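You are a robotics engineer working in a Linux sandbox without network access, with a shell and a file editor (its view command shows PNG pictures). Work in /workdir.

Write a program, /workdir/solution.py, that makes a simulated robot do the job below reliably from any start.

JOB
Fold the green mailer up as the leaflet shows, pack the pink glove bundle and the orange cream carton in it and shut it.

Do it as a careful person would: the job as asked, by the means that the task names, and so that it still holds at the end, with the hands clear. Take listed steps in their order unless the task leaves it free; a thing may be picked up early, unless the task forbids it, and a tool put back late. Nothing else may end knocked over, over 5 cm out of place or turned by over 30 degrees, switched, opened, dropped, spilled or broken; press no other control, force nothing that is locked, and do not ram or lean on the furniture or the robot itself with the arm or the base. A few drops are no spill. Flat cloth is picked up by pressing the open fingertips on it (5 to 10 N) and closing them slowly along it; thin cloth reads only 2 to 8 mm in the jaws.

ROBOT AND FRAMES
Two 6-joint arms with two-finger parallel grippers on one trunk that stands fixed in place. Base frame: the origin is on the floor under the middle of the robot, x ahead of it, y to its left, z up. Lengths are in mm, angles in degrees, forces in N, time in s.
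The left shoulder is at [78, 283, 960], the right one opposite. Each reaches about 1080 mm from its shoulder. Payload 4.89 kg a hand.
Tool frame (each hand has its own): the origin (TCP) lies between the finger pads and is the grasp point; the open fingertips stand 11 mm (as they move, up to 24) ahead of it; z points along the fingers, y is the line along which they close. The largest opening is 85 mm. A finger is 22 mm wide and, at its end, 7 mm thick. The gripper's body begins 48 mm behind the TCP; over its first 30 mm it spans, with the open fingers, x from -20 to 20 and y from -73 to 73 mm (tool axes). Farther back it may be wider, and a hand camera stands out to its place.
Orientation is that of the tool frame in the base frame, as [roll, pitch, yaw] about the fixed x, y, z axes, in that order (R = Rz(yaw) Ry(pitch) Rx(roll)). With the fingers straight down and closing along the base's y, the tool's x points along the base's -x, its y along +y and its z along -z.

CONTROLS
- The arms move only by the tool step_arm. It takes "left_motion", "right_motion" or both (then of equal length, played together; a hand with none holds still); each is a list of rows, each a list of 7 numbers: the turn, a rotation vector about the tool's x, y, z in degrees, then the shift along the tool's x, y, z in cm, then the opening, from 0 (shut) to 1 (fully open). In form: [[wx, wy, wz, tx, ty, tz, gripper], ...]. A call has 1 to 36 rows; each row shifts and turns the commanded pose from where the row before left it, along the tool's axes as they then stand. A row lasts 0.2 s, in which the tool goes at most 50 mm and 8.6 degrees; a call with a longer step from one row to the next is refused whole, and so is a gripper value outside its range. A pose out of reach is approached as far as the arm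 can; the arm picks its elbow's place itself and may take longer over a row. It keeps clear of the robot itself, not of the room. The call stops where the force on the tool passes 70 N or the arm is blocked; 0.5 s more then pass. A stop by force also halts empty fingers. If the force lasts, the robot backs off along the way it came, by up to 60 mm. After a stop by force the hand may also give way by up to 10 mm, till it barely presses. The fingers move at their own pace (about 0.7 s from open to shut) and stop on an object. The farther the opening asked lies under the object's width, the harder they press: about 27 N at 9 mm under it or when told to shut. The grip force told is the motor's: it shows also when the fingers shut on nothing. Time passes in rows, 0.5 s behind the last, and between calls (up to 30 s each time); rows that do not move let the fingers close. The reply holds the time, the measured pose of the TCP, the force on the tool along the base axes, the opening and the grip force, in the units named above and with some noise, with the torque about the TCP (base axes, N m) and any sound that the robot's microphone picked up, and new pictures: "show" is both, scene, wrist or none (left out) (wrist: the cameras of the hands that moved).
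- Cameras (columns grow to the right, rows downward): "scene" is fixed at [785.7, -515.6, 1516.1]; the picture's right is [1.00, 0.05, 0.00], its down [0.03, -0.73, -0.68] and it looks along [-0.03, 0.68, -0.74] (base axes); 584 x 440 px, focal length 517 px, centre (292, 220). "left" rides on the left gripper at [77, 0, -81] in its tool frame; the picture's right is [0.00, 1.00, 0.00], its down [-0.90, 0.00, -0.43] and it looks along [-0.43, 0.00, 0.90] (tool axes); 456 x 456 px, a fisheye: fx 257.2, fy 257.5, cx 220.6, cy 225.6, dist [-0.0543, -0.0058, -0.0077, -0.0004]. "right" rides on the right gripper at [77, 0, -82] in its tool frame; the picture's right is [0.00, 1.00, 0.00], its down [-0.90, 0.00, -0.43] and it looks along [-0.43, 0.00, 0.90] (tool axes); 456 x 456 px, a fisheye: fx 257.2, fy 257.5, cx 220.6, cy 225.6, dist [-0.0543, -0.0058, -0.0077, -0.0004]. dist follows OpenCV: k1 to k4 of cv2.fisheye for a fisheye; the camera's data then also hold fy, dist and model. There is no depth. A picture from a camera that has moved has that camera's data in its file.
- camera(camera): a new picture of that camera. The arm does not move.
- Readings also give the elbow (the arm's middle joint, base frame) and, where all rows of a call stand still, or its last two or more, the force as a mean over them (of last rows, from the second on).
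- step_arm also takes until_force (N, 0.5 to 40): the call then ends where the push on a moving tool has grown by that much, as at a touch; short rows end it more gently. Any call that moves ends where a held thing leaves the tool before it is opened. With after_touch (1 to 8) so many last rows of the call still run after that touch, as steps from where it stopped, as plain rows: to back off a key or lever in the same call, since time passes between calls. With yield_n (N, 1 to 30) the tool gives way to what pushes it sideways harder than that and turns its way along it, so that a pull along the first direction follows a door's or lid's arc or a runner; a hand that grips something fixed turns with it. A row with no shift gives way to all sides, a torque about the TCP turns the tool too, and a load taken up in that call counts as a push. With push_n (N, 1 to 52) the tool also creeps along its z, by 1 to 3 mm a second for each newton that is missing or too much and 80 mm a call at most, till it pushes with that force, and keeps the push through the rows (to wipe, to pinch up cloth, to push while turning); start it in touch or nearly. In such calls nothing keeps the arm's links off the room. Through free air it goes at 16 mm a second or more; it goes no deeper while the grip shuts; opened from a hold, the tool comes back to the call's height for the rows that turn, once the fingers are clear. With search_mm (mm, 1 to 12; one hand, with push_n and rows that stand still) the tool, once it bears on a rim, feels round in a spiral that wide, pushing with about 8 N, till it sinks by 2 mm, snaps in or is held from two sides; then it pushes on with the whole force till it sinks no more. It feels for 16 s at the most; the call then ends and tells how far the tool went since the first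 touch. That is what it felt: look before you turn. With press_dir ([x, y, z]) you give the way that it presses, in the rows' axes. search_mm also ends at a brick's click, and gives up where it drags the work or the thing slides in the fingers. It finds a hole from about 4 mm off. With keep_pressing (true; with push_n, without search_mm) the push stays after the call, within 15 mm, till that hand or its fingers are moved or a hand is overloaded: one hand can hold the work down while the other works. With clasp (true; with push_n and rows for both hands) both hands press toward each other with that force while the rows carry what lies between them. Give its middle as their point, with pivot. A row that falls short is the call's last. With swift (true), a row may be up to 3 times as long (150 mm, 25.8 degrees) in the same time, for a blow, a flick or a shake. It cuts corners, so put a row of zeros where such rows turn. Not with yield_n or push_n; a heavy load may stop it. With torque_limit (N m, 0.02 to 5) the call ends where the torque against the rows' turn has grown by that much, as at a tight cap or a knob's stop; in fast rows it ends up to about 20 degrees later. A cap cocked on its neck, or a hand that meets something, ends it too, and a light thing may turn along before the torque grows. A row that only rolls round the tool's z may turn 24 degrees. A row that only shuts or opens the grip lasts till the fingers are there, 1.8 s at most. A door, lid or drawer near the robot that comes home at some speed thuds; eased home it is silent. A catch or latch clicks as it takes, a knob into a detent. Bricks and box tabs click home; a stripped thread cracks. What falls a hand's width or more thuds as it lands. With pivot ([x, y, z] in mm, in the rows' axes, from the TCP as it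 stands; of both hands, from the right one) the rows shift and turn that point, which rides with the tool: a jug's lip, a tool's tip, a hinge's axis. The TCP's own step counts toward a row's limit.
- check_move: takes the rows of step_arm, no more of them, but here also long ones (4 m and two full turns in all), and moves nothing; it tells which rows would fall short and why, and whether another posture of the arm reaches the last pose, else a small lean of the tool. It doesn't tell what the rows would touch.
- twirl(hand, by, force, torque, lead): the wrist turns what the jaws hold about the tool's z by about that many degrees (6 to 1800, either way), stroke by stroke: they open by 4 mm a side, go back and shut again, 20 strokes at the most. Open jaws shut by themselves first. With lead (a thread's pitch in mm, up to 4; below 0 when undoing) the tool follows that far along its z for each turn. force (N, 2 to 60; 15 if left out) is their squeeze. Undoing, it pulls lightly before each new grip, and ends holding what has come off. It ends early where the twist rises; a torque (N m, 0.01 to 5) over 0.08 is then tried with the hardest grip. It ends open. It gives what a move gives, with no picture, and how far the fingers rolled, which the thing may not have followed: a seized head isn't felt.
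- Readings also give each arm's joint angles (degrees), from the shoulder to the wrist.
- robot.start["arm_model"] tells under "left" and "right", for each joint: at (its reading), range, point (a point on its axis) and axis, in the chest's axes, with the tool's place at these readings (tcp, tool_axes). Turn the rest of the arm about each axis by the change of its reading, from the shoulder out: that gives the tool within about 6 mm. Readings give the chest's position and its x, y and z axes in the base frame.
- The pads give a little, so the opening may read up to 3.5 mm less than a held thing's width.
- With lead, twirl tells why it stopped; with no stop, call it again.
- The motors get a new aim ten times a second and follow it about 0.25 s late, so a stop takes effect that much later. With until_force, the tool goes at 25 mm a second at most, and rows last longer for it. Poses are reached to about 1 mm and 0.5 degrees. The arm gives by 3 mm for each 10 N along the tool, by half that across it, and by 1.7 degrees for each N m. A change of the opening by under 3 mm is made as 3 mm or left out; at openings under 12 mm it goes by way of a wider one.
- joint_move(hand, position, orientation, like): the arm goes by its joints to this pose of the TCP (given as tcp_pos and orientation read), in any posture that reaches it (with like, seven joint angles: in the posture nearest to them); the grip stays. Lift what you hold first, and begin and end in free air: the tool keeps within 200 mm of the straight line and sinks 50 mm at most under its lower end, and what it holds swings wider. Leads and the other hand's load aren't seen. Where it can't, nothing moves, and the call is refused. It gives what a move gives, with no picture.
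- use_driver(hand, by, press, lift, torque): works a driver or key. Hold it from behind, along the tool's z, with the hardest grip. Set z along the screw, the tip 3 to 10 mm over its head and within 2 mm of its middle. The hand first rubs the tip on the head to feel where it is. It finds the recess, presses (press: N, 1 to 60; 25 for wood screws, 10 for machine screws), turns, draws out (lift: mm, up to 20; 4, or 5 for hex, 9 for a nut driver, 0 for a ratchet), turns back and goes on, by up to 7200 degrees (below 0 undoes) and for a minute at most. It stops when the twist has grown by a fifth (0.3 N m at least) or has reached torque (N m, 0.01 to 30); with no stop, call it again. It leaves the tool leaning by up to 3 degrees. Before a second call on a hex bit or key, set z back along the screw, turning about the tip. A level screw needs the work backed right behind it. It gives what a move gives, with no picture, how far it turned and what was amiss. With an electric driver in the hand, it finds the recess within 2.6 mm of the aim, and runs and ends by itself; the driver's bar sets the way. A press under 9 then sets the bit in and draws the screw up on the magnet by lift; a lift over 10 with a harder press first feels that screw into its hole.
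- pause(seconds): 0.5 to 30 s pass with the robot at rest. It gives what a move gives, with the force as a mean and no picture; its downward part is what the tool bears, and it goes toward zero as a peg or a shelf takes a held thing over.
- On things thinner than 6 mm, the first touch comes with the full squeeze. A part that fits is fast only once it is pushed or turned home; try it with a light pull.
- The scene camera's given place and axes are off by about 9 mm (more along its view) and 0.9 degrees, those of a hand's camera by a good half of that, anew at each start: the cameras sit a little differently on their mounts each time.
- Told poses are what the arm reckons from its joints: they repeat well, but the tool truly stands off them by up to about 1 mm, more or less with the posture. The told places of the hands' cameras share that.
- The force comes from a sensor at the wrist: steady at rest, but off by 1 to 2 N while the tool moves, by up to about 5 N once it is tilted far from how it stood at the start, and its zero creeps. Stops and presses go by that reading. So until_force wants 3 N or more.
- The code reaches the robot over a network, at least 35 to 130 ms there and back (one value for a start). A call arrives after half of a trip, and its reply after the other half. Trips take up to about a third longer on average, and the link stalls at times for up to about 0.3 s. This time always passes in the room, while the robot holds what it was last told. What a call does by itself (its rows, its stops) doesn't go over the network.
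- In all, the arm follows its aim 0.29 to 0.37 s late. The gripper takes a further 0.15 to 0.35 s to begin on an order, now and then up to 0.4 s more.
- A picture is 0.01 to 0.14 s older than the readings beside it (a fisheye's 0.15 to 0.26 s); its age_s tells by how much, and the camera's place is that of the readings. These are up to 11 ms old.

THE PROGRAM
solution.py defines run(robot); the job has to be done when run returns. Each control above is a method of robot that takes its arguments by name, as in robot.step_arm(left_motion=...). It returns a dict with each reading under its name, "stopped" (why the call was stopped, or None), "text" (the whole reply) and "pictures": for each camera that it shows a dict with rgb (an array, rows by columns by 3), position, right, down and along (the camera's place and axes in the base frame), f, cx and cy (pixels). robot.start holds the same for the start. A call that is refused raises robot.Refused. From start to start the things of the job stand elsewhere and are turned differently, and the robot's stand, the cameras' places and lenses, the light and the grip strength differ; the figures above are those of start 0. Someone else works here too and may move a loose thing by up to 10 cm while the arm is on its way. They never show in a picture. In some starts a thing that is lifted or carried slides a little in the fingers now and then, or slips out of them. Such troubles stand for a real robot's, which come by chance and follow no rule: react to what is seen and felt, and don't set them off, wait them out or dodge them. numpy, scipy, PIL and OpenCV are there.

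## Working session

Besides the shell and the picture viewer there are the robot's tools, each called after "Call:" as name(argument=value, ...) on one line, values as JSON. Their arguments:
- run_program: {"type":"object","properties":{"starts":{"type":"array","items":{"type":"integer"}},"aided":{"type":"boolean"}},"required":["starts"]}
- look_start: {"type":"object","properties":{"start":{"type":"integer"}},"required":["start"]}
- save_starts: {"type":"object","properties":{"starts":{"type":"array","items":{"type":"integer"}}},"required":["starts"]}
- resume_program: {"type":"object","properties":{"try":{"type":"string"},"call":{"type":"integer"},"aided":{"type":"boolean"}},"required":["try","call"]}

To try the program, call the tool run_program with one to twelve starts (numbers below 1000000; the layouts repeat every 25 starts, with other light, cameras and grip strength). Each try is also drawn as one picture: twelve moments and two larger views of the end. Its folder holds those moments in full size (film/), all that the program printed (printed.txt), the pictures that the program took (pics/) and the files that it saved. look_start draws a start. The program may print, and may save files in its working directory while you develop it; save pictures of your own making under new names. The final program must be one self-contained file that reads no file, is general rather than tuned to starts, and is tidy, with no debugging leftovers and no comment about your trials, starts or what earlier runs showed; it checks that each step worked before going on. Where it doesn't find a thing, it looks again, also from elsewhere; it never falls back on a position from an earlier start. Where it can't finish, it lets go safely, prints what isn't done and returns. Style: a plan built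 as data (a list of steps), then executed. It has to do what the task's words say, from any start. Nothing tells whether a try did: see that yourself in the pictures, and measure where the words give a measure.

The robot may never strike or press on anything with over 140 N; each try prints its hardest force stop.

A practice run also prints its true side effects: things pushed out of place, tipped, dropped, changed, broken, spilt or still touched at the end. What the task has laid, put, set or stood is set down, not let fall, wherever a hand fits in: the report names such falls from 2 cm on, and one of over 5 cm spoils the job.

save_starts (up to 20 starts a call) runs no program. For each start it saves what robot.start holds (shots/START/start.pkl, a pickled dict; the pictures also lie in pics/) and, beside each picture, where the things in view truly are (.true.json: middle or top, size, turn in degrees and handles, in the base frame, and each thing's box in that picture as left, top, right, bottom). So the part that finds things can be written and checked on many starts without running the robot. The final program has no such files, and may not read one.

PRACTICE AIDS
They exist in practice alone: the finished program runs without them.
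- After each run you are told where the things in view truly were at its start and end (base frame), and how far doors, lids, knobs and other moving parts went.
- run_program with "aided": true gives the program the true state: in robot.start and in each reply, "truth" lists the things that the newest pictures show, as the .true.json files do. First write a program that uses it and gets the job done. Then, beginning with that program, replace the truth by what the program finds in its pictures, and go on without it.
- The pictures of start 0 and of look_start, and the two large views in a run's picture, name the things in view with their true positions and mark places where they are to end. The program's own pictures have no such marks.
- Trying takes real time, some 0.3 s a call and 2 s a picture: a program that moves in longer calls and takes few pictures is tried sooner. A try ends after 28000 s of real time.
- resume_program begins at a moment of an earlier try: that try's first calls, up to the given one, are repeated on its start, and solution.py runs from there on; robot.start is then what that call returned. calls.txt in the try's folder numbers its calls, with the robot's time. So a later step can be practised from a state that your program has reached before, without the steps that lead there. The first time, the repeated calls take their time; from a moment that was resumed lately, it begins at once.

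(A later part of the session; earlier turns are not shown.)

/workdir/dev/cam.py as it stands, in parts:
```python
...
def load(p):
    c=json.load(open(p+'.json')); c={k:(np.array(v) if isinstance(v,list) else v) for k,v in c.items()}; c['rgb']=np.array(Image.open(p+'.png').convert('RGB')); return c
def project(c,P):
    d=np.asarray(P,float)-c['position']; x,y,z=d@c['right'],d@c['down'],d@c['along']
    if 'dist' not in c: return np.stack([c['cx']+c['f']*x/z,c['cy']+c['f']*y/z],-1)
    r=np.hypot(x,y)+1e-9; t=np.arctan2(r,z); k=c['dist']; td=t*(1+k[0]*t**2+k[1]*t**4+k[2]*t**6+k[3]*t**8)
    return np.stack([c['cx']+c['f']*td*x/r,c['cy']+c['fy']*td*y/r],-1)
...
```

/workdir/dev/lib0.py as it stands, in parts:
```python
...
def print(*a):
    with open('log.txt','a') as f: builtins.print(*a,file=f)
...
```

View /workdir/start0/pics/000_scene.png

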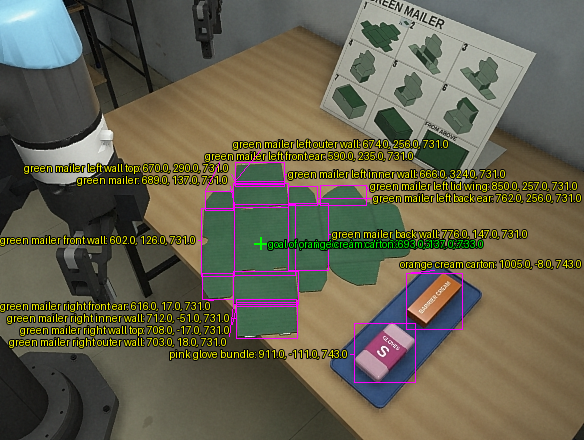

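```bash
cd /workdir && cat dev/e6.py && cat dev/cam.py dev/mont.py && cat tmp/ba.py && python3 -c "
import pickle
s=pickle.load(open('shots/0/start.pkl','rb'))
print(s.keys())
import pprint
pprint.pprint(s['arm_model'],width=200)
print(s['text'])
"
```

```text
TIP=24.4
def run(robot):
    g = Rig(robot); g.M=frame(rot((0,0,1),47.554),(647.5,96.6,730))
    Z=np.array([0,0,1.])
    def mv(h,p,**k): return g.go(**{h:p},**k)
    h='right';o=np.array((-56.5,-30,0));u=np.array((-1.,0,0));L=62.5;d=14;tau=45
    ta=np.radians(tau);R=axes(-Z*np.cos(ta)-u*np.sin(ta),-u)
    def at(a,off=0):
        t=np.radians(a); e=u*np.cos(t)+Z*np.sin(t); n=u*np.sin(t)-Z*np.cos(t)
        return place(R,(11,0,TIP),o+Z*1.35+e*(L+off-d)+n*1.35)
    def arc(a,b,**k): mv(h,[at(c) for c in np.linspace(a,b,2+abs(a-b)//8)[1:]],mm=8,**k)
    g.look('left',tag='120'); arc(120,50,rest=3); g.look('left',tag='free')
    arc(50,120,rest=4,say='in'); g.last=robot.pause(seconds=30); g.say('30s'); g.look('left'); arc(120,50,rest=3,say='out'); g.look('left',tag='after 30 s')
    for i in range(4): arc(50,120); arc(120,50)
    g.look('left',tag='after cycles')
    robot.pause(seconds=20); g.look('left',tag='later')
    arc(50,134,rest=4,say='in'); g.look('left'); arc(134,50,rest=3); g.look('left',tag='free')
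    # right front ear, about its hinge as it now stands
    fw=g.things['green mailer front wall']['now']
    W=turn((0,1,0),fw,(-56.5,0,1.35))
    up=W[:3,:3]@(-1,0,0); inn=W[:3,:3]@(0,0,1); out=np.array((0,-1.,0)); hp=(W@(-56.5-22,-85,1.35,1))[:3]
    RE=axes((-0.1,0.35,-1),(0,-1,0))
    def ear(a,r=40):
        t=np.radians(a); e=out*np.cos(t)+inn*np.sin(t); n=out*np.sin(t)-inn*np.cos(t)
        off=11*abs(RE[:,0]@n)+7.5*abs(RE[:,1]@n)
        return place(RE,(0,0,TIP),hp+e*r+n*(1.35+off))
    g.go(left=shift(0,0,30)@g.cl('left'))
    RH=axes((0,-0.45,-1),(0,1,0)); P=lambda z: place(RH,(0,0,11),(0,65,z))
    g.go(left=[shift(0,30,60)@g.cl('left'),P(90),P(14)]); mv('left',P(-5),until_force=5,mm=2)
    mv('left',g.cl('left'),rest=4,push_n=20,keep_pressing=True,press_dir=[float(v) for v in RH.T@-Z],say='hold')
    g.go(right=[shift(-40,0,40)@g.cl('right'),ear(-25)],say='ear start')
    lo=-25
    for top in (90,130,150,165,175):
        mv(h,[ear(a) for a in np.arange(lo,top+.1,5)],mm=6,until_force=12); mv(h,g.cl(h),rest=3,say=f'ear{top}'); g.look('left')
        lo=20
        mv(h,[ear(a) for a in np.arange(top,lo-.1,-5)],mm=6,rest=3); g.look('left',tag='free')
import numpy as np, json, cv2
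from PIL import Image
def load(p):
    c=json.load(open(p+'.json')); c={k:(np.array(v) if isinstance(v,list) else v) for k,v in c.items()}; c['rgb']=np.array(Image.open(p+'.png').convert('RGB')); return c
def project(c,P):
    d=np.asarray(P,float)-c['position']; x,y,z=d@c['right'],d@c['down'],d@c['along']
    if 'dist' not in c: return np.stack([c['cx']+c['f']*x/z,c['cy']+c['f']*y/z],-1)
    r=np.hypot(x,y)+1e-9; t=np.arctan2(r,z); k=c['dist']; td=t*(1+k[0]*t**2+k[1]*t**4+k[2]*t**6+k[3]*t**8)
    return np.stack([c['cx']+c['f']*td*x/r,c['cy']+c['fy']*td*y/r],-1)
def rect(c,M,x0,x1,y0,y1,z,k,grid=10):
    X,Y=np.meshgrid(np.arange(x0,x1,1/k),np.arange(y1,y0,-1/k)); P=np.stack([X,Y,X*0+z],-1)@M[:3,:3].T+M[:3,3]
    uv=project(c,P).astype(np.float32)-0.5; im=cv2.remap(c['rgb'],uv[...,0],uv[...,1],cv2.INTER_CUBIC)
    if grid:
        for x in range(int(np.ceil(x0/grid))*grid,x1,grid):
            for y in range(int(np.ceil(y0/grid))*grid,y1,grid):
                cv2.circle(im,(int((x-x0)*k),int((y1-y)*k)),1 if (x%50==0 or y%50==0) else 0,(255,0,0) if (x%50==0 or y%50==0) else (255,255,255),-1)
                if x%50==0 and y%50==0: cv2.putText(im,f'{x},{y}',(int((x-x0)*k)+2,int((y1-y)*k)-2),0,0.35,(255,255,0))
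    return im
import sys,glob
from PIL import Image,ImageDraw
# usage: mont.py out cols scale [crop l,t,r,b|-] files...
out,cols,sc,crop=sys.argv[1],int(sys.argv[2]),float(sys.argv[3]),sys.argv[4]
ims=[]
for f in sys.argv[5:]:
    im=Image.open(f).convert('RGB')
    if crop!='-' and im.size[0]!=im.size[1]: im=im.crop(tuple(map(int,crop.split(','))));k=sc
    else: k=sc if crop=='-' else 1
    im=im.resize((int(im.size[0]*k),int(im.size[1]*k)),Image.LANCZOS)
    ImageDraw.Draw(im).text((2,2),f.split('/')[-1],fill=(255,255,0)); ims.append(im)
w=max(i.size[0] for i in ims);h=max(i.size[1] for i in ims)
M=Image.new('RGB',(w*min(cols,len(ims)),h*((len(ims)+cols-1)//cols)))
for i,im in enumerate(ims): M.paste(im,(w*(i%cols),h*(i//cols)))
M.save(out)
import sys; sys.path.insert(0,'dev')
from cam import *; from lib0 import frame,rot,Rot
from scipy.optimize import least_squares
from scipy.ndimage import map_coordinates
np.set_printoptions(precision=2,suppress=True,linewidth=200)
M=frame(rot((0,0,1),46.6),(671.8,123.2,730))
cs=[load(f'runs/003_start19/pics/{n:03d}_left') for n in (0,2,4,7,9,11,14)]
H=np.array([(-119.5,12),(-119.5,85),(-117,85),(-115,112),(-102,135),(-63,135),(-58,131),(-58,151.4),(-54.5,151.4),(-52,219),(-43,219),(-19,219),(19,219),(43,219),(52,219),(54.5,151.4),(58,151.4),(58,131),(63,135),(102,135),(115,112),(117,85),(121,78),(125,92),(133,103),(147,116),(168,130),(202,130),(220,77),(229,72),(263,72),(273,70),(280,64),(284,57),(285,48),(285,0)],float)
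skip={1,5,7,10,12,15,17,21,28}
def pts(H):
    P=[];N=[]
    for s in (1,-1):
        for i in range(len(H)-1):
            if i in skip: continue
            n=max(2,int(np.linalg.norm(H0[i+1]-H0[i])/4)); t=(np.arange(n)+.5)/n
            if i in(6,): t=.4+.5*t
            if i in(16,): t=.1+.5*t
            a,b=H[i]*[1,s],H[i+1]*[1,s]; d=(b-a)/np.linalg.norm(b-a)
            P+=list(a+t[:,None]*(b-a)); N+=[np.array([-d[1],d[0]])*s]*n
    return np.c_[P,np.full(len(P),2.8)],np.c_[N,np.zeros(len(P))]
H0=H.copy()
def cam(c,x):
    c=dict(c); A=np.c_[c['right'],c['down'],c['along']]; c['position']=c['position']+A@x[:3]; A=A@Rot.from_rotvec(np.radians(x[3:6])).as_matrix(); c['right'],c['down'],c['along']=A.T
    c['f']*=1+x[6]/100; c['fy']*=1+x[6]/100; return c
W=lambda P:P@M[:3,:3].T+M[:3,3]
x=np.zeros(7+H.size)
for it,R in enumerate((12,8,5,3,3,3)):
    P,N=pts(H0+x[7:].reshape(-1,2)); obs=[]
    for c in cs:
        cc=cam(c,x); uv=project(cc,W(P)); tv=project(cc,W(P+np.cross(N,[0,0,1])))-uv; n=np.c_[-tv[:,1],tv[:,0]]; n/=np.linalg.norm(n,axis=1)[:,None]; n*=np.sign(np.sum(n*(project(cc,W(P+N))-uv),1))[:,None]
        im=c['rgb'].astype(float); g=im[...,1]-im[...,0]
        s=np.arange(-R,R+.01,.25); q=uv[:,None]+s[None,:,None]*n[:,None]; v=map_coordinates(g,[q[...,1]-.5,q[...,0]-.5],order=1)
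        d=-(v[:,4:]-v[:,:-4]); k=d.argmax(1); w=np.clip(d-0.6*d.max(1)[:,None],0,None); off=(w*s[2:-2]).sum(1)/(w.sum(1)+1e-9)
        ok=(v[:,0]>15)&(v[:,-1]<-12)
        obs.append((ok,(uv+off[:,None]*n)[ok],n[ok]))
    def res(x):
        P,N=pts(H0+x[7:].reshape(-1,2))
        return np.concatenate([np.sum((project(cam(c,x),W(P[ok]))-o)*n,1) for c,(ok,o,n) in zip(cs,obs)]+[x[7:]*(3 if it<2 else .1)])
    r=least_squares(res,x,loss='soft_l1',f_scale=.5); x=r.x; print(x[:7],np.std(r.fun),len(r.fun))
print([tuple(map(float,p.round(1))) for p in H0+x[7:].reshape(-1,2)])
c=[cam(c,x) for c in cs]
a=rect(c[3],M,-130,-10,70,160,2.8,6); b=rect(c[5],M,50,170,60,150,2.8,6); d=rect(c[2],M,-65,55,140,230,2.8,6); e=rect(c[4],M,175,295,45,135,2.8,6)
Image.fromarray(np.vstack([np.hstack([a,b]),np.hstack([d,e])])).save('tmp/a.png')
dict_keys(['stopped', 'text', 't', 'left_tcp_pos', 'left_orientation', 'left_ft_force', 'left_moment', 'left_grip_width', 'left_grasp_force', 'left_joint angles', 'left_elbow', 'right_tcp_pos', 'right_orientation', 'right_ft_force', 'right_moment', 'right_grip_width', 'right_grasp_force', 'right_joint angles', 'right_elbow', 'chest position', 'chest axes', 'pictures', 'arm_model'])
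{'left': {'at': [-7.32, 5.77, 0.0, 99.77, 105.59, 89.99, -7.35],
          'axis': [[0.0, 0.0, -1.0], [-0.1274, 0.9919, 0.0], [0.0, 0.0, 0.0], [-0.1274, 0.9919, 0.0], [0.1274, -0.9919, 0.0], [0.9919, 0.1274, 0.0009], [-0.0009, 0.0, 1.0]],
          'point': [[60.0, 420.0, 0.0], [77.6, 283.1, 0.0], [77.6, 283.1, 0.0], [103.3, 418.5, 422.8], [477.9, 466.6, 317.8], [494.1, 340.7, 317.8], [593.3, 353.4, 217.9]],
          'range': [[-170.0, 170.0], [-95.0, 112.0], [0.0, 0.0], [2.0, 164.0], [-66.0, 273.0], [-170.0, 170.0], [-175.0, 175.0]],
          'slides': [False, False, False, False, False, False, False],
          'tcp': [593.5, 353.4, 75.9],
          'tool_axes': [[-1.0, 0.0005, -0.0009], [0.0005, 1.0, 0.0], [0.0009, 0.0, -1.0]]},
 'right': {'at': [11.19, 8.1, 0.0, 93.22, 101.38, 89.99, 11.16],
           'axis': [[0.0, 0.0, 1.0], [-0.194, 0.981, 0.0], [0.0, 0.0, 0.0], [-0.194, 0.981, 0.0], [0.194, -0.981, 0.0], [-0.981, -0.194, -0.001], [0.001, 0.0004, -1.0]],
           'point': [[60.0, -420.0, 0.0], [33.2, -284.6, 0.0], [33.2, -284.6, 0.0], [117.4, -401.5, 420.8], [494.5, -327.0, 343.8], [469.8, -202.4, 343.8], [568.0, -182.9, 243.9]],
           'range': [[-170.0, 170.0], [-95.0, 112.0], [0.0, 0.0], [2.0, 164.0], [-66.0, 273.0], [-170.0, 170.0], [-175.0, 175.0]],
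           'slides': [False, False, False, False, False, False, False],
           'tcp': [568.2, -182.9, 101.8],
           'tool_axes': [[-1.0, -0.0005, -0.001], [-0.0005, 1.0, 0.0004], [0.001, 0.0004, -1.0]]}}
t: 0.0
left_tcp_pos: [593.4, 353.3, 1035.8]
left_orientation: [180.0, 0.1, -180.0]
left_ft_force: [0.0, 0.0, 0.0]
left_moment: [0.0, 0.0, 0.0]
left_grip_width: 85.3
left_grasp_force: 0.2
left_joint angles: [-7.3, 5.8, 0.0, 99.8, 105.6, 90.0, -7.3]
left_elbow: [103.0, 418.0, 1383.1]
right_tcp_pos: [568.1, -183.0, 1061.7]
right_orientation: [180.0, 0.1, 180.0]
right_ft_force: [0.0, 0.0, 0.0]
right_moment: [0.0, 0.0, 0.0]
right_grip_width: 85.3
right_grasp_force: 0.0
right_joint angles: [11.2, 8.1, 0.0, 93.2, 101.4, 90.0, 11.2]
right_elbow: [117.2, -401.8, 1381.0]
chest position: [0.1, 0.0, 960.1]
chest axes: [[1.0, -0.0002, 0.0], [0.0002, 1.0, 0.0], [0.0, 0.0, 1.0]]
```

View /workdir/tmp/leaf.png

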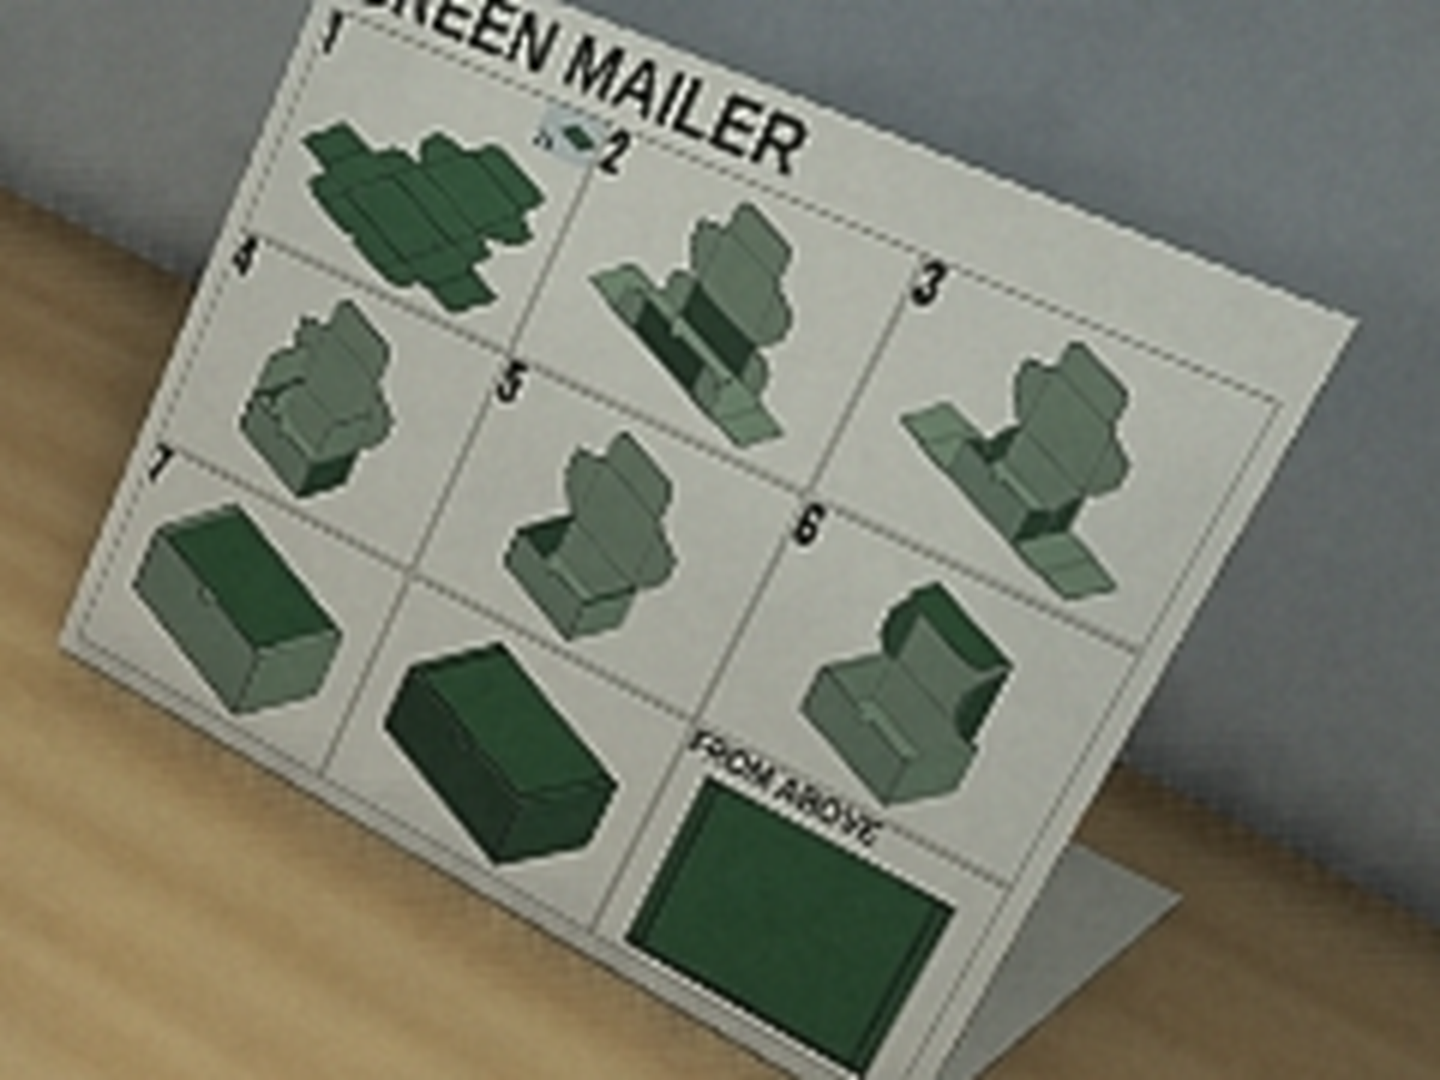

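```bash
cd /workdir && cat runs/011_start19/log.txt | cut -c1-220; tail -5 runs/011_start19/calls.txt | cut -c1-300; python3 - <<'E'
import json,glob
t=json.load(open(glob.glob('shots/0/pics/*scene.true.json')[0]))
t=t if isinstance(t,list) else t.get('things',t)
for x in t[:3]+t[-4:]: print(x)
E
cat tmp/tab.py
```

```text
[1] look 120 ([649.0, 97.0, 731.0], -42.0, 0) fw=116
[3] look free ([649.0, 97.0, 731.0], -42.0, 0) fw=62
[4] in | l F[-1.5  0.6 23.4] | r p[-58.7 -29.7  52.6] e[-0.3  0.3 -0.9] F[-1.3  0.3  2.9] w0.0
[4] 30s | l p[25.9 -0.4 16.5] e[0.2 0.3 0. ] F[-1.   0.3 23.8] w85.6 | r p[-58.6 -29.9  52.5] e[-0.1  0.1 -1. ] F[-1.  -0.2  2. ] w0.0
[5] look  ([649.0, 97.0, 731.0], -42.0, 0) fw=118
[6] out | l F[-1.   0.4 24.1] | r p[-114.   -30.    45.9] e[-0.3 -0.  -1.2] F[ 1.7 -0.9 -0.5] w0.0
[7] look after 30 s ([649.0, 97.0, 731.0], -42.0, 0) fw=70
[16] look after cycles ([649.0, 97.0, 731.0], -42.0, 0) fw=70
[17] look later ([649.0, 97.0, 731.0], -42.0, 0) fw=70
[18] in | l F[-0.8  0.2 23.5] | r p[-49.3 -30.   45.5] e[-0.4 -0.  -1.2] F[-0.7  0.3  2.7] w0.0
[19] look  ([649.0, 97.0, 731.0], -42.0, 0) fw=133
[21] look free ([649.0, 97.0, 731.0], -42.0, 0) fw=74
   stopped: 24 row 3 (left hand): the force on the tool changed by
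[25] hold | l p[-1.1 70.1 16.8] e[0. 0. 0.] F[ 0.1 -0.4 18.7] w85.6 | r F[ 1.1 -0.9 -0.8]
[26] ear start | l F[-1.3  0.7 19.2] | r p[-139.8  -51.2   75.2] e[-53.9  73.5  36.9] F[ 0.3 -0.2 -0.7] w0.0
[28] ear90 | l F[-1.2  0.9 19. ] | r p[-136.5  -42.5   86. ] e[-114.9   62.2   29.8] F[ 1. -1. -1.] w0.0
[29] look  ([652.0, 97.0, 731.0], -43.0, 0) fw=59 lfe=-2
[31] look free ([652.0, 97.0, 731.0], -43.0, 0) fw=59 lfe=-2
[33] ear130 | l F[-1.2  0.4 18.9] | r p[-152.   -35.3   64.9] e[-129.4   41.9    9. ] F[ 1.1 -0.8 -0.8] w0.0
[34] look  ([652.0, 97.0, 731.0], -43.0, 0) fw=59 lfe=-2
[36] look free ([652.0, 97.0, 731.0], -43.0, 0) fw=59 lfe=-2
[38] ear150 | l F[-1.3  0.5 19. ] | r p[-158.8  -40.1   51.5] e[-127.5   24.1   -2. ] F[ 1.9 -0.3 -0.3] w0.0
[39] look  ([652.0, 97.0, 731.0], -43.0, 0) fw=59 lfe=-2
[41] look free ([653.0, 97.0, 731.0], -43.0, 0) fw=59 lfe=-2
[43] ear165 | l F[-1.1  0.3 18.8] | r p[-163.6  -47.6   42. ] e[-122.3    9.3   -8.7] F[ 1.1 -0.3 -0.5] w0.0
[44] look  ([653.0, 97.0, 731.0], -43.0, 0) fw=59 lfe=-2
[46] look free ([653.0, 97.0, 731.0], -43.0, 0) fw=59 lfe=-2
[48] ear175 | l F[-1.   0.4 18.9] | r p[-164.8  -54.1   37.3] e[-116.4   -0.2  -11.4] F[ 1.3 -0.8 -0.2] w0.0
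[49] look  ([653.0, 97.0, 731.0], -43.0, 0) fw=59 lfe=-2
[51] look free ([653.0, 97.0, 731.0], -43.0, 0) fw=59 lfe=-2
99 243.1 s step_arm
100 244.7 s step_arm
101 244.8 s camera
102 252.6 s step_arm
103 252.7 s camera
{'name': 'green mailer', 'centre': [689.0, 137.0, 731.0], 'size': [176.0, 113.0, 3.0], 'yaw': -83.0, 'tilt': 0, 'foot_top_z': [730.0, 733.0], 'box': [234, 204, 295, 275]}
{'name': 'pink glove bundle', 'centre': [911.0, -111.0, 743.0], 'size': [52.0, 100.0, 18.0], 'yaw': -42.0, 'tilt': 0, 'foot_top_z': [734.0, 752.0], 'box': [354, 323, 415, 382]}
{'name': 'green mailer inside', 'top': [693.0, 137.0, 733.0], 'size': [132.0, 86.0], 'yaw': -83.0}
{'name': 'green mailer right wall top', 'centre': [708.0, -17.0, 731.0], 'moves': 'turns', 'axis': [-0.99, -0.12, 0.0], 'pivot': [707.0, -14.0, 731.0], 'now': 0.0, 'shut_open': [90.0, 0.0], 'box': [236, 299, 296, 306]}
{'name': 'green mailer right outer wall', 'centre': [703.0, 18.0, 731.0], 'moves': 'turns', 'axis': [-0.99, -0.12, 0.0], 'pivot': [700.0, 49.0, 731.0], 'now': -0.0, 'shut_open': [90.0, 0.0], 'box': [233, 271, 298, 304]}
{'name': 'green mailer left lid wing', 'centre': [850.0, 257.0, 731.0], 'handles': [[859.0, 281.0, 731.0]], 'moves': 'turns', 'axis': [0.99, 0.12, 0.0], 'pivot': [851.0, 234.0, 731.0], 'now': 0.0, 'shut_open': [90.0, 0.0], 'box': [320, 185, 366, 205]}
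{'name': 'green mailer back wall', 'centre': [776.0, 147.0, 731.0], 'moves': 'turns', 'axis': [0.12, -0.99, 0.0], 'pivot': [745.0, 144.0, 731.0], 'now': -0.0, 'shut_open': [90.0, 0.0], 'box': [288, 203, 328, 270]}
import json,pickle,numpy as np
allnames={}
for s in range(25):
    T={}
    for c in ['scene','left','right']:
        for t in json.load(open(f'shots/{s}/pics/000_{c}.true.json'))['things']: T[t['name']]=t
    d=pickle.load(open(f'shots/{s}/start.pkl','rb'))
    m=T['green mailer'];p=T['pink glove bundle'];o=T['orange cream carton']
    print(s,m['centre'],m['size'],m['yaw']+90,'|',p['centre'],p['size'],p['yaw'],'|',o['centre'],o['size'],o['yaw'],'|',d['pictures']['scene']['position'],d['pictures']['scene']['f'],d['chest position'][2])
    a=np.radians(m['yaw']+90);R=np.array([[np.cos(a),-np.sin(a),0],[np.sin(a),np.cos(a),0],[0,0,1]])
    for n,t in T.items():
        if 'pivot' in t:
            f=lambda v:(np.array(v)-m['centre'])@R
            allnames.setdefault(n,[]).append(np.r_[f(t['centre']),f(t['pivot']),f(t['handles'][0]) if 'handles' in t else [0,0,0],t['now']])
        else: allnames.setdefault(n,[])
np.set_printoptions(precision=1,suppress=True,linewidth=200)
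for n,v in allnames.items():
    print(n,len(v)); 
    if v: print('   ',np.mean(v,0),'\n   ',np.std(v,0))
```

View /workdir/runs/011_start19/film.png

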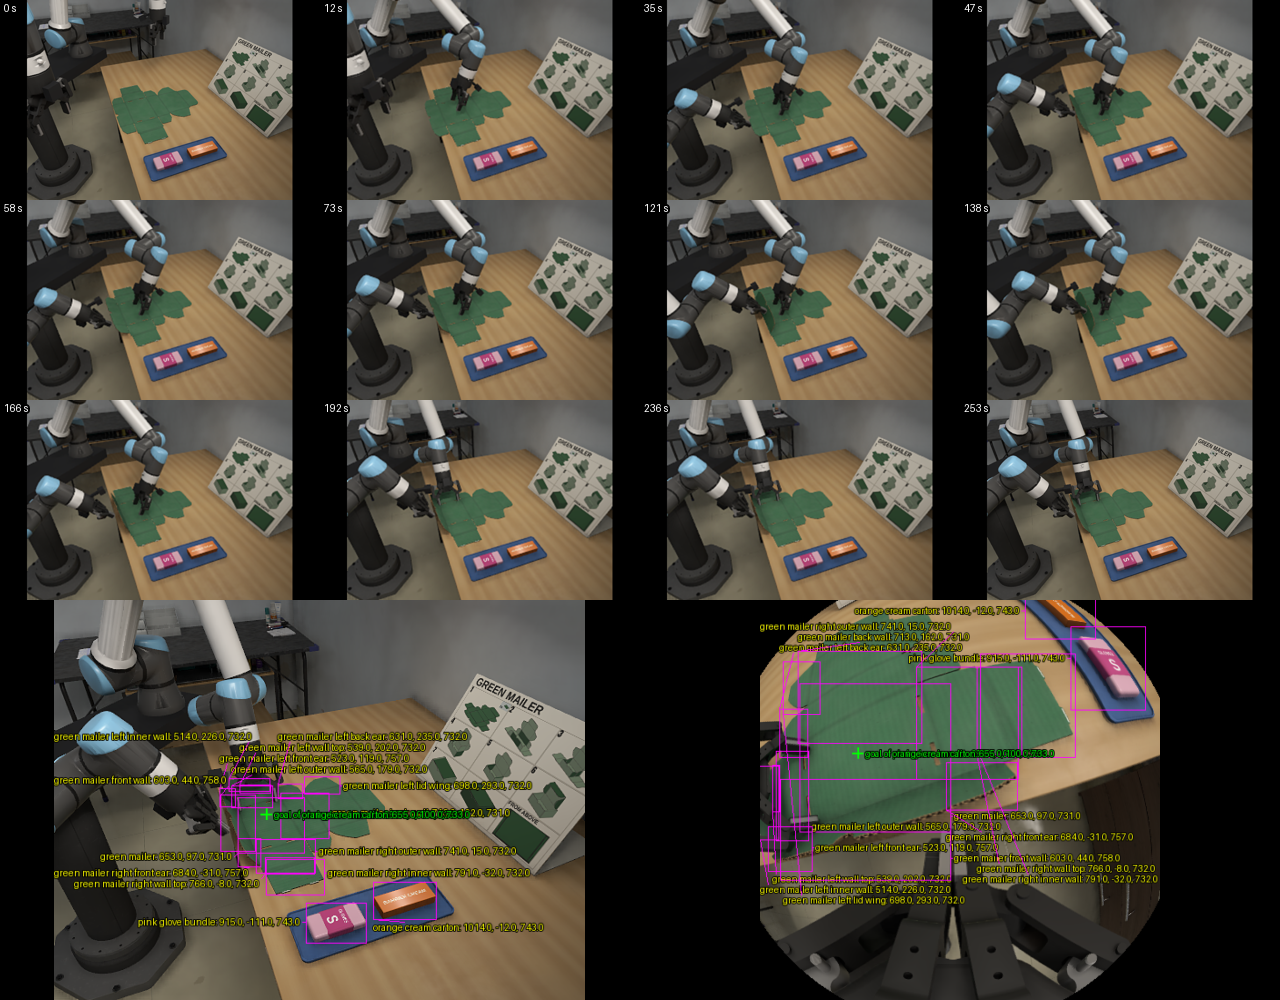

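```bash
cd /workdir && python3 - <<'E'
import json,pickle,numpy as np,sys
sys.path.insert(0,'dev')
from cam import *
np.set_printoptions(precision=0,suppress=True,linewidth=200)
for s in range(25):
    T={}
    for c in ['scene','left','right']:
        for t in json.load(open(f'shots/{s}/pics/000_{c}.true.json'))['things']: T[t['name']]=t
    m=T['green mailer'];p=T['pink glove bundle'];o=T['orange cream carton']
    out=[]
    for c in ['scene','left']:
        C=load(f'shots/{s}/pics/000_{c}')
        for P in (m['centre'],np.array(m['centre'])+[0,300,0]):
            u,v=project(C,P).astype(int)
            pa=C['rgb'][max(v-4,0):v+5,max(u-4,0):u+5].reshape(-1,3)
            out.append(np.median(pa,0).astype(int).tolist() if len(pa) else None)
    print(s,m['centre'][:2],m['yaw']+90,'|',p['centre'][:2],p['yaw']+90,'|',o['centre'][:2],o['yaw']+90,'|',*out)
E
python3 dev/mont.py tmp/a.png 5 0.55 - $(for s in $(seq 0 24); do echo shots/$s/pics/000_scene.png; done)
```

```text
0 [689.0, 137.0] 7.0 | [911.0, -111.0] 48.0 | [1005.0, -8.0] 48.0 | [64, 105, 76] [155, 132, 91] [81, 132, 97] [199, 172, 129]
1 [736.0, 206.0] 37.0 | [964.0, -30.0] 51.0 | [1052.0, 79.0] 51.0 | [63, 95, 67] [147, 114, 76] [79, 122, 91] [62, 51, 35]
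2 [679.0, 85.0] 28.0 | [915.0, -111.0] 45.0 | [1014.0, -12.0] 45.0 | [62, 98, 69] [155, 124, 81] [81, 124, 93] [210, 174, 128]
3 [689.0, 46.0] 68.0 | [941.0, -211.0] 44.0 | [1042.0, -114.0] 44.0 | [60, 91, 66] [145, 116, 78] [67, 111, 82] [163, 145, 106]
4 [752.0, 133.0] 49.0 | [985.0, -108.0] -63.0 | [1049.0, -232.0] -63.0 | [61, 97, 69] [142, 120, 80] [64, 103, 76] [155, 129, 92]
5 [700.0, 96.0] 35.0 | [1071.0, -181.0] 134.0 | [974.0, -81.0] 134.0 | [50, 82, 62] [124, 102, 73] [57, 97, 75] [144, 126, 97]
6 [665.0, 158.0] 29.0 | [915.0, -111.0] 45.0 | [1014.0, -12.0] 45.0 | [63, 97, 72] [150, 120, 83] [67, 102, 76] [166, 139, 102]
7 [709.0, 137.0] 42.0 | [880.0, -146.0] 45.0 | [979.0, -47.0] 45.0 | [63, 101, 74] [162, 134, 94] [69, 105, 75] [169, 139, 97]
8 [720.0, 89.0] 11.0 | [922.0, -120.0] 46.0 | [1020.0, -20.0] 46.0 | [53, 85, 63] [138, 109, 74] [59, 93, 68] [149, 120, 82]
9 [628.0, 78.0] 70.0 | [904.0, -176.0] 53.0 | [988.0, -64.0] 53.0 | [73, 111, 80] [172, 136, 93] [70, 110, 78] [165, 143, 102]
10 [491.0, -284.0] -49.0 | [490.0, -647.0] 258.0 | [460.0, -784.0] 258.0 | [82, 128, 96] None [56, 84, 59] [140, 108, 74]
11 [660.0, 149.0] 28.0 | [916.0, -117.0] 52.0 | [1003.0, -7.0] 52.0 | [68, 101, 75] [163, 130, 91] [70, 106, 78] [172, 138, 100]
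12 [513.0, -313.0] -16.0 | [510.0, -646.0] 1.0 | [650.0, -645.0] 1.0 | [45, 75, 55] [121, 100, 69] [47, 80, 60] [128, 112, 82]
13 [686.0, 46.0] 76.0 | [880.0, -217.0] 45.0 | [979.0, -118.0] 45.0 | [58, 90, 67] [139, 111, 78] [76, 108, 76] [177, 138, 96]
14 [692.0, 109.0] 37.0 | [896.0, -92.0] 43.0 | [998.0, 5.0] 43.0 | [58, 91, 70] [144, 117, 84] [62, 94, 69] [155, 123, 89]
15 [658.0, 117.0] 20.0 | [875.0, -170.0] -21.0 | [1005.0, -221.0] -21.0 | [62, 94, 68] [145, 118, 80] [65, 100, 71] [163, 134, 93]
16 [737.0, 233.0] 33.0 | [921.0, -48.0] 46.0 | [1017.0, 53.0] 46.0 | [67, 96, 68] [163, 121, 79] [66, 109, 83] [160, 139, 99]
17 [740.0, 288.0] 43.0 | [915.0, 31.0] 45.0 | [1014.0, 130.0] 45.0 | [57, 89, 67] [145, 118, 83] [72, 109, 79] [171, 138, 97]
18 [686.0, 81.0] 41.0 | [914.0, -154.0] -31.0 | [1033.0, -227.0] -31.0 | [62, 100, 76] [152, 128, 92] [65, 98, 69] [158, 128, 89]
19 [672.0, 123.0] 47.0 | [915.0, -111.0] 45.0 | [1014.0, -12.0] 45.0 | [70, 109, 80] [161, 132, 90] [83, 127, 92] [196, 159, 114]
20 [638.0, 139.0] 27.0 | [899.0, -100.0] 44.0 | [1000.0, -3.0] 44.0 | [65, 100, 74] [155, 123, 85] [57, 99, 76] [154, 141, 110]
21 [584.0, -276.0] -12.0 | [566.0, -656.0] 6.0 | [705.0, -642.0] 6.0 | [54, 84, 64] [126, 102, 72] [52, 88, 68] [131, 111, 82]
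22 [484.0, -318.0] 6.0 | [469.0, -625.0] 0.0 | [609.0, -625.0] 0.0 | [51, 80, 62] [130, 102, 73] [71, 112, 87] [171, 138, 102]
23 [735.0, 59.0] 43.0 | [915.0, -181.0] 45.0 | [1014.0, -82.0] 45.0 | [69, 103, 72] [162, 124, 82] [16, 15, 12] [181, 145, 103]
24 [486.0, -285.0] 8.0 | [519.0, -636.0] -1.0 | [659.0, -638.0] -1.0 | [49, 77, 57] [144, 120, 86] [65, 102, 77] [182, 152, 110]
```

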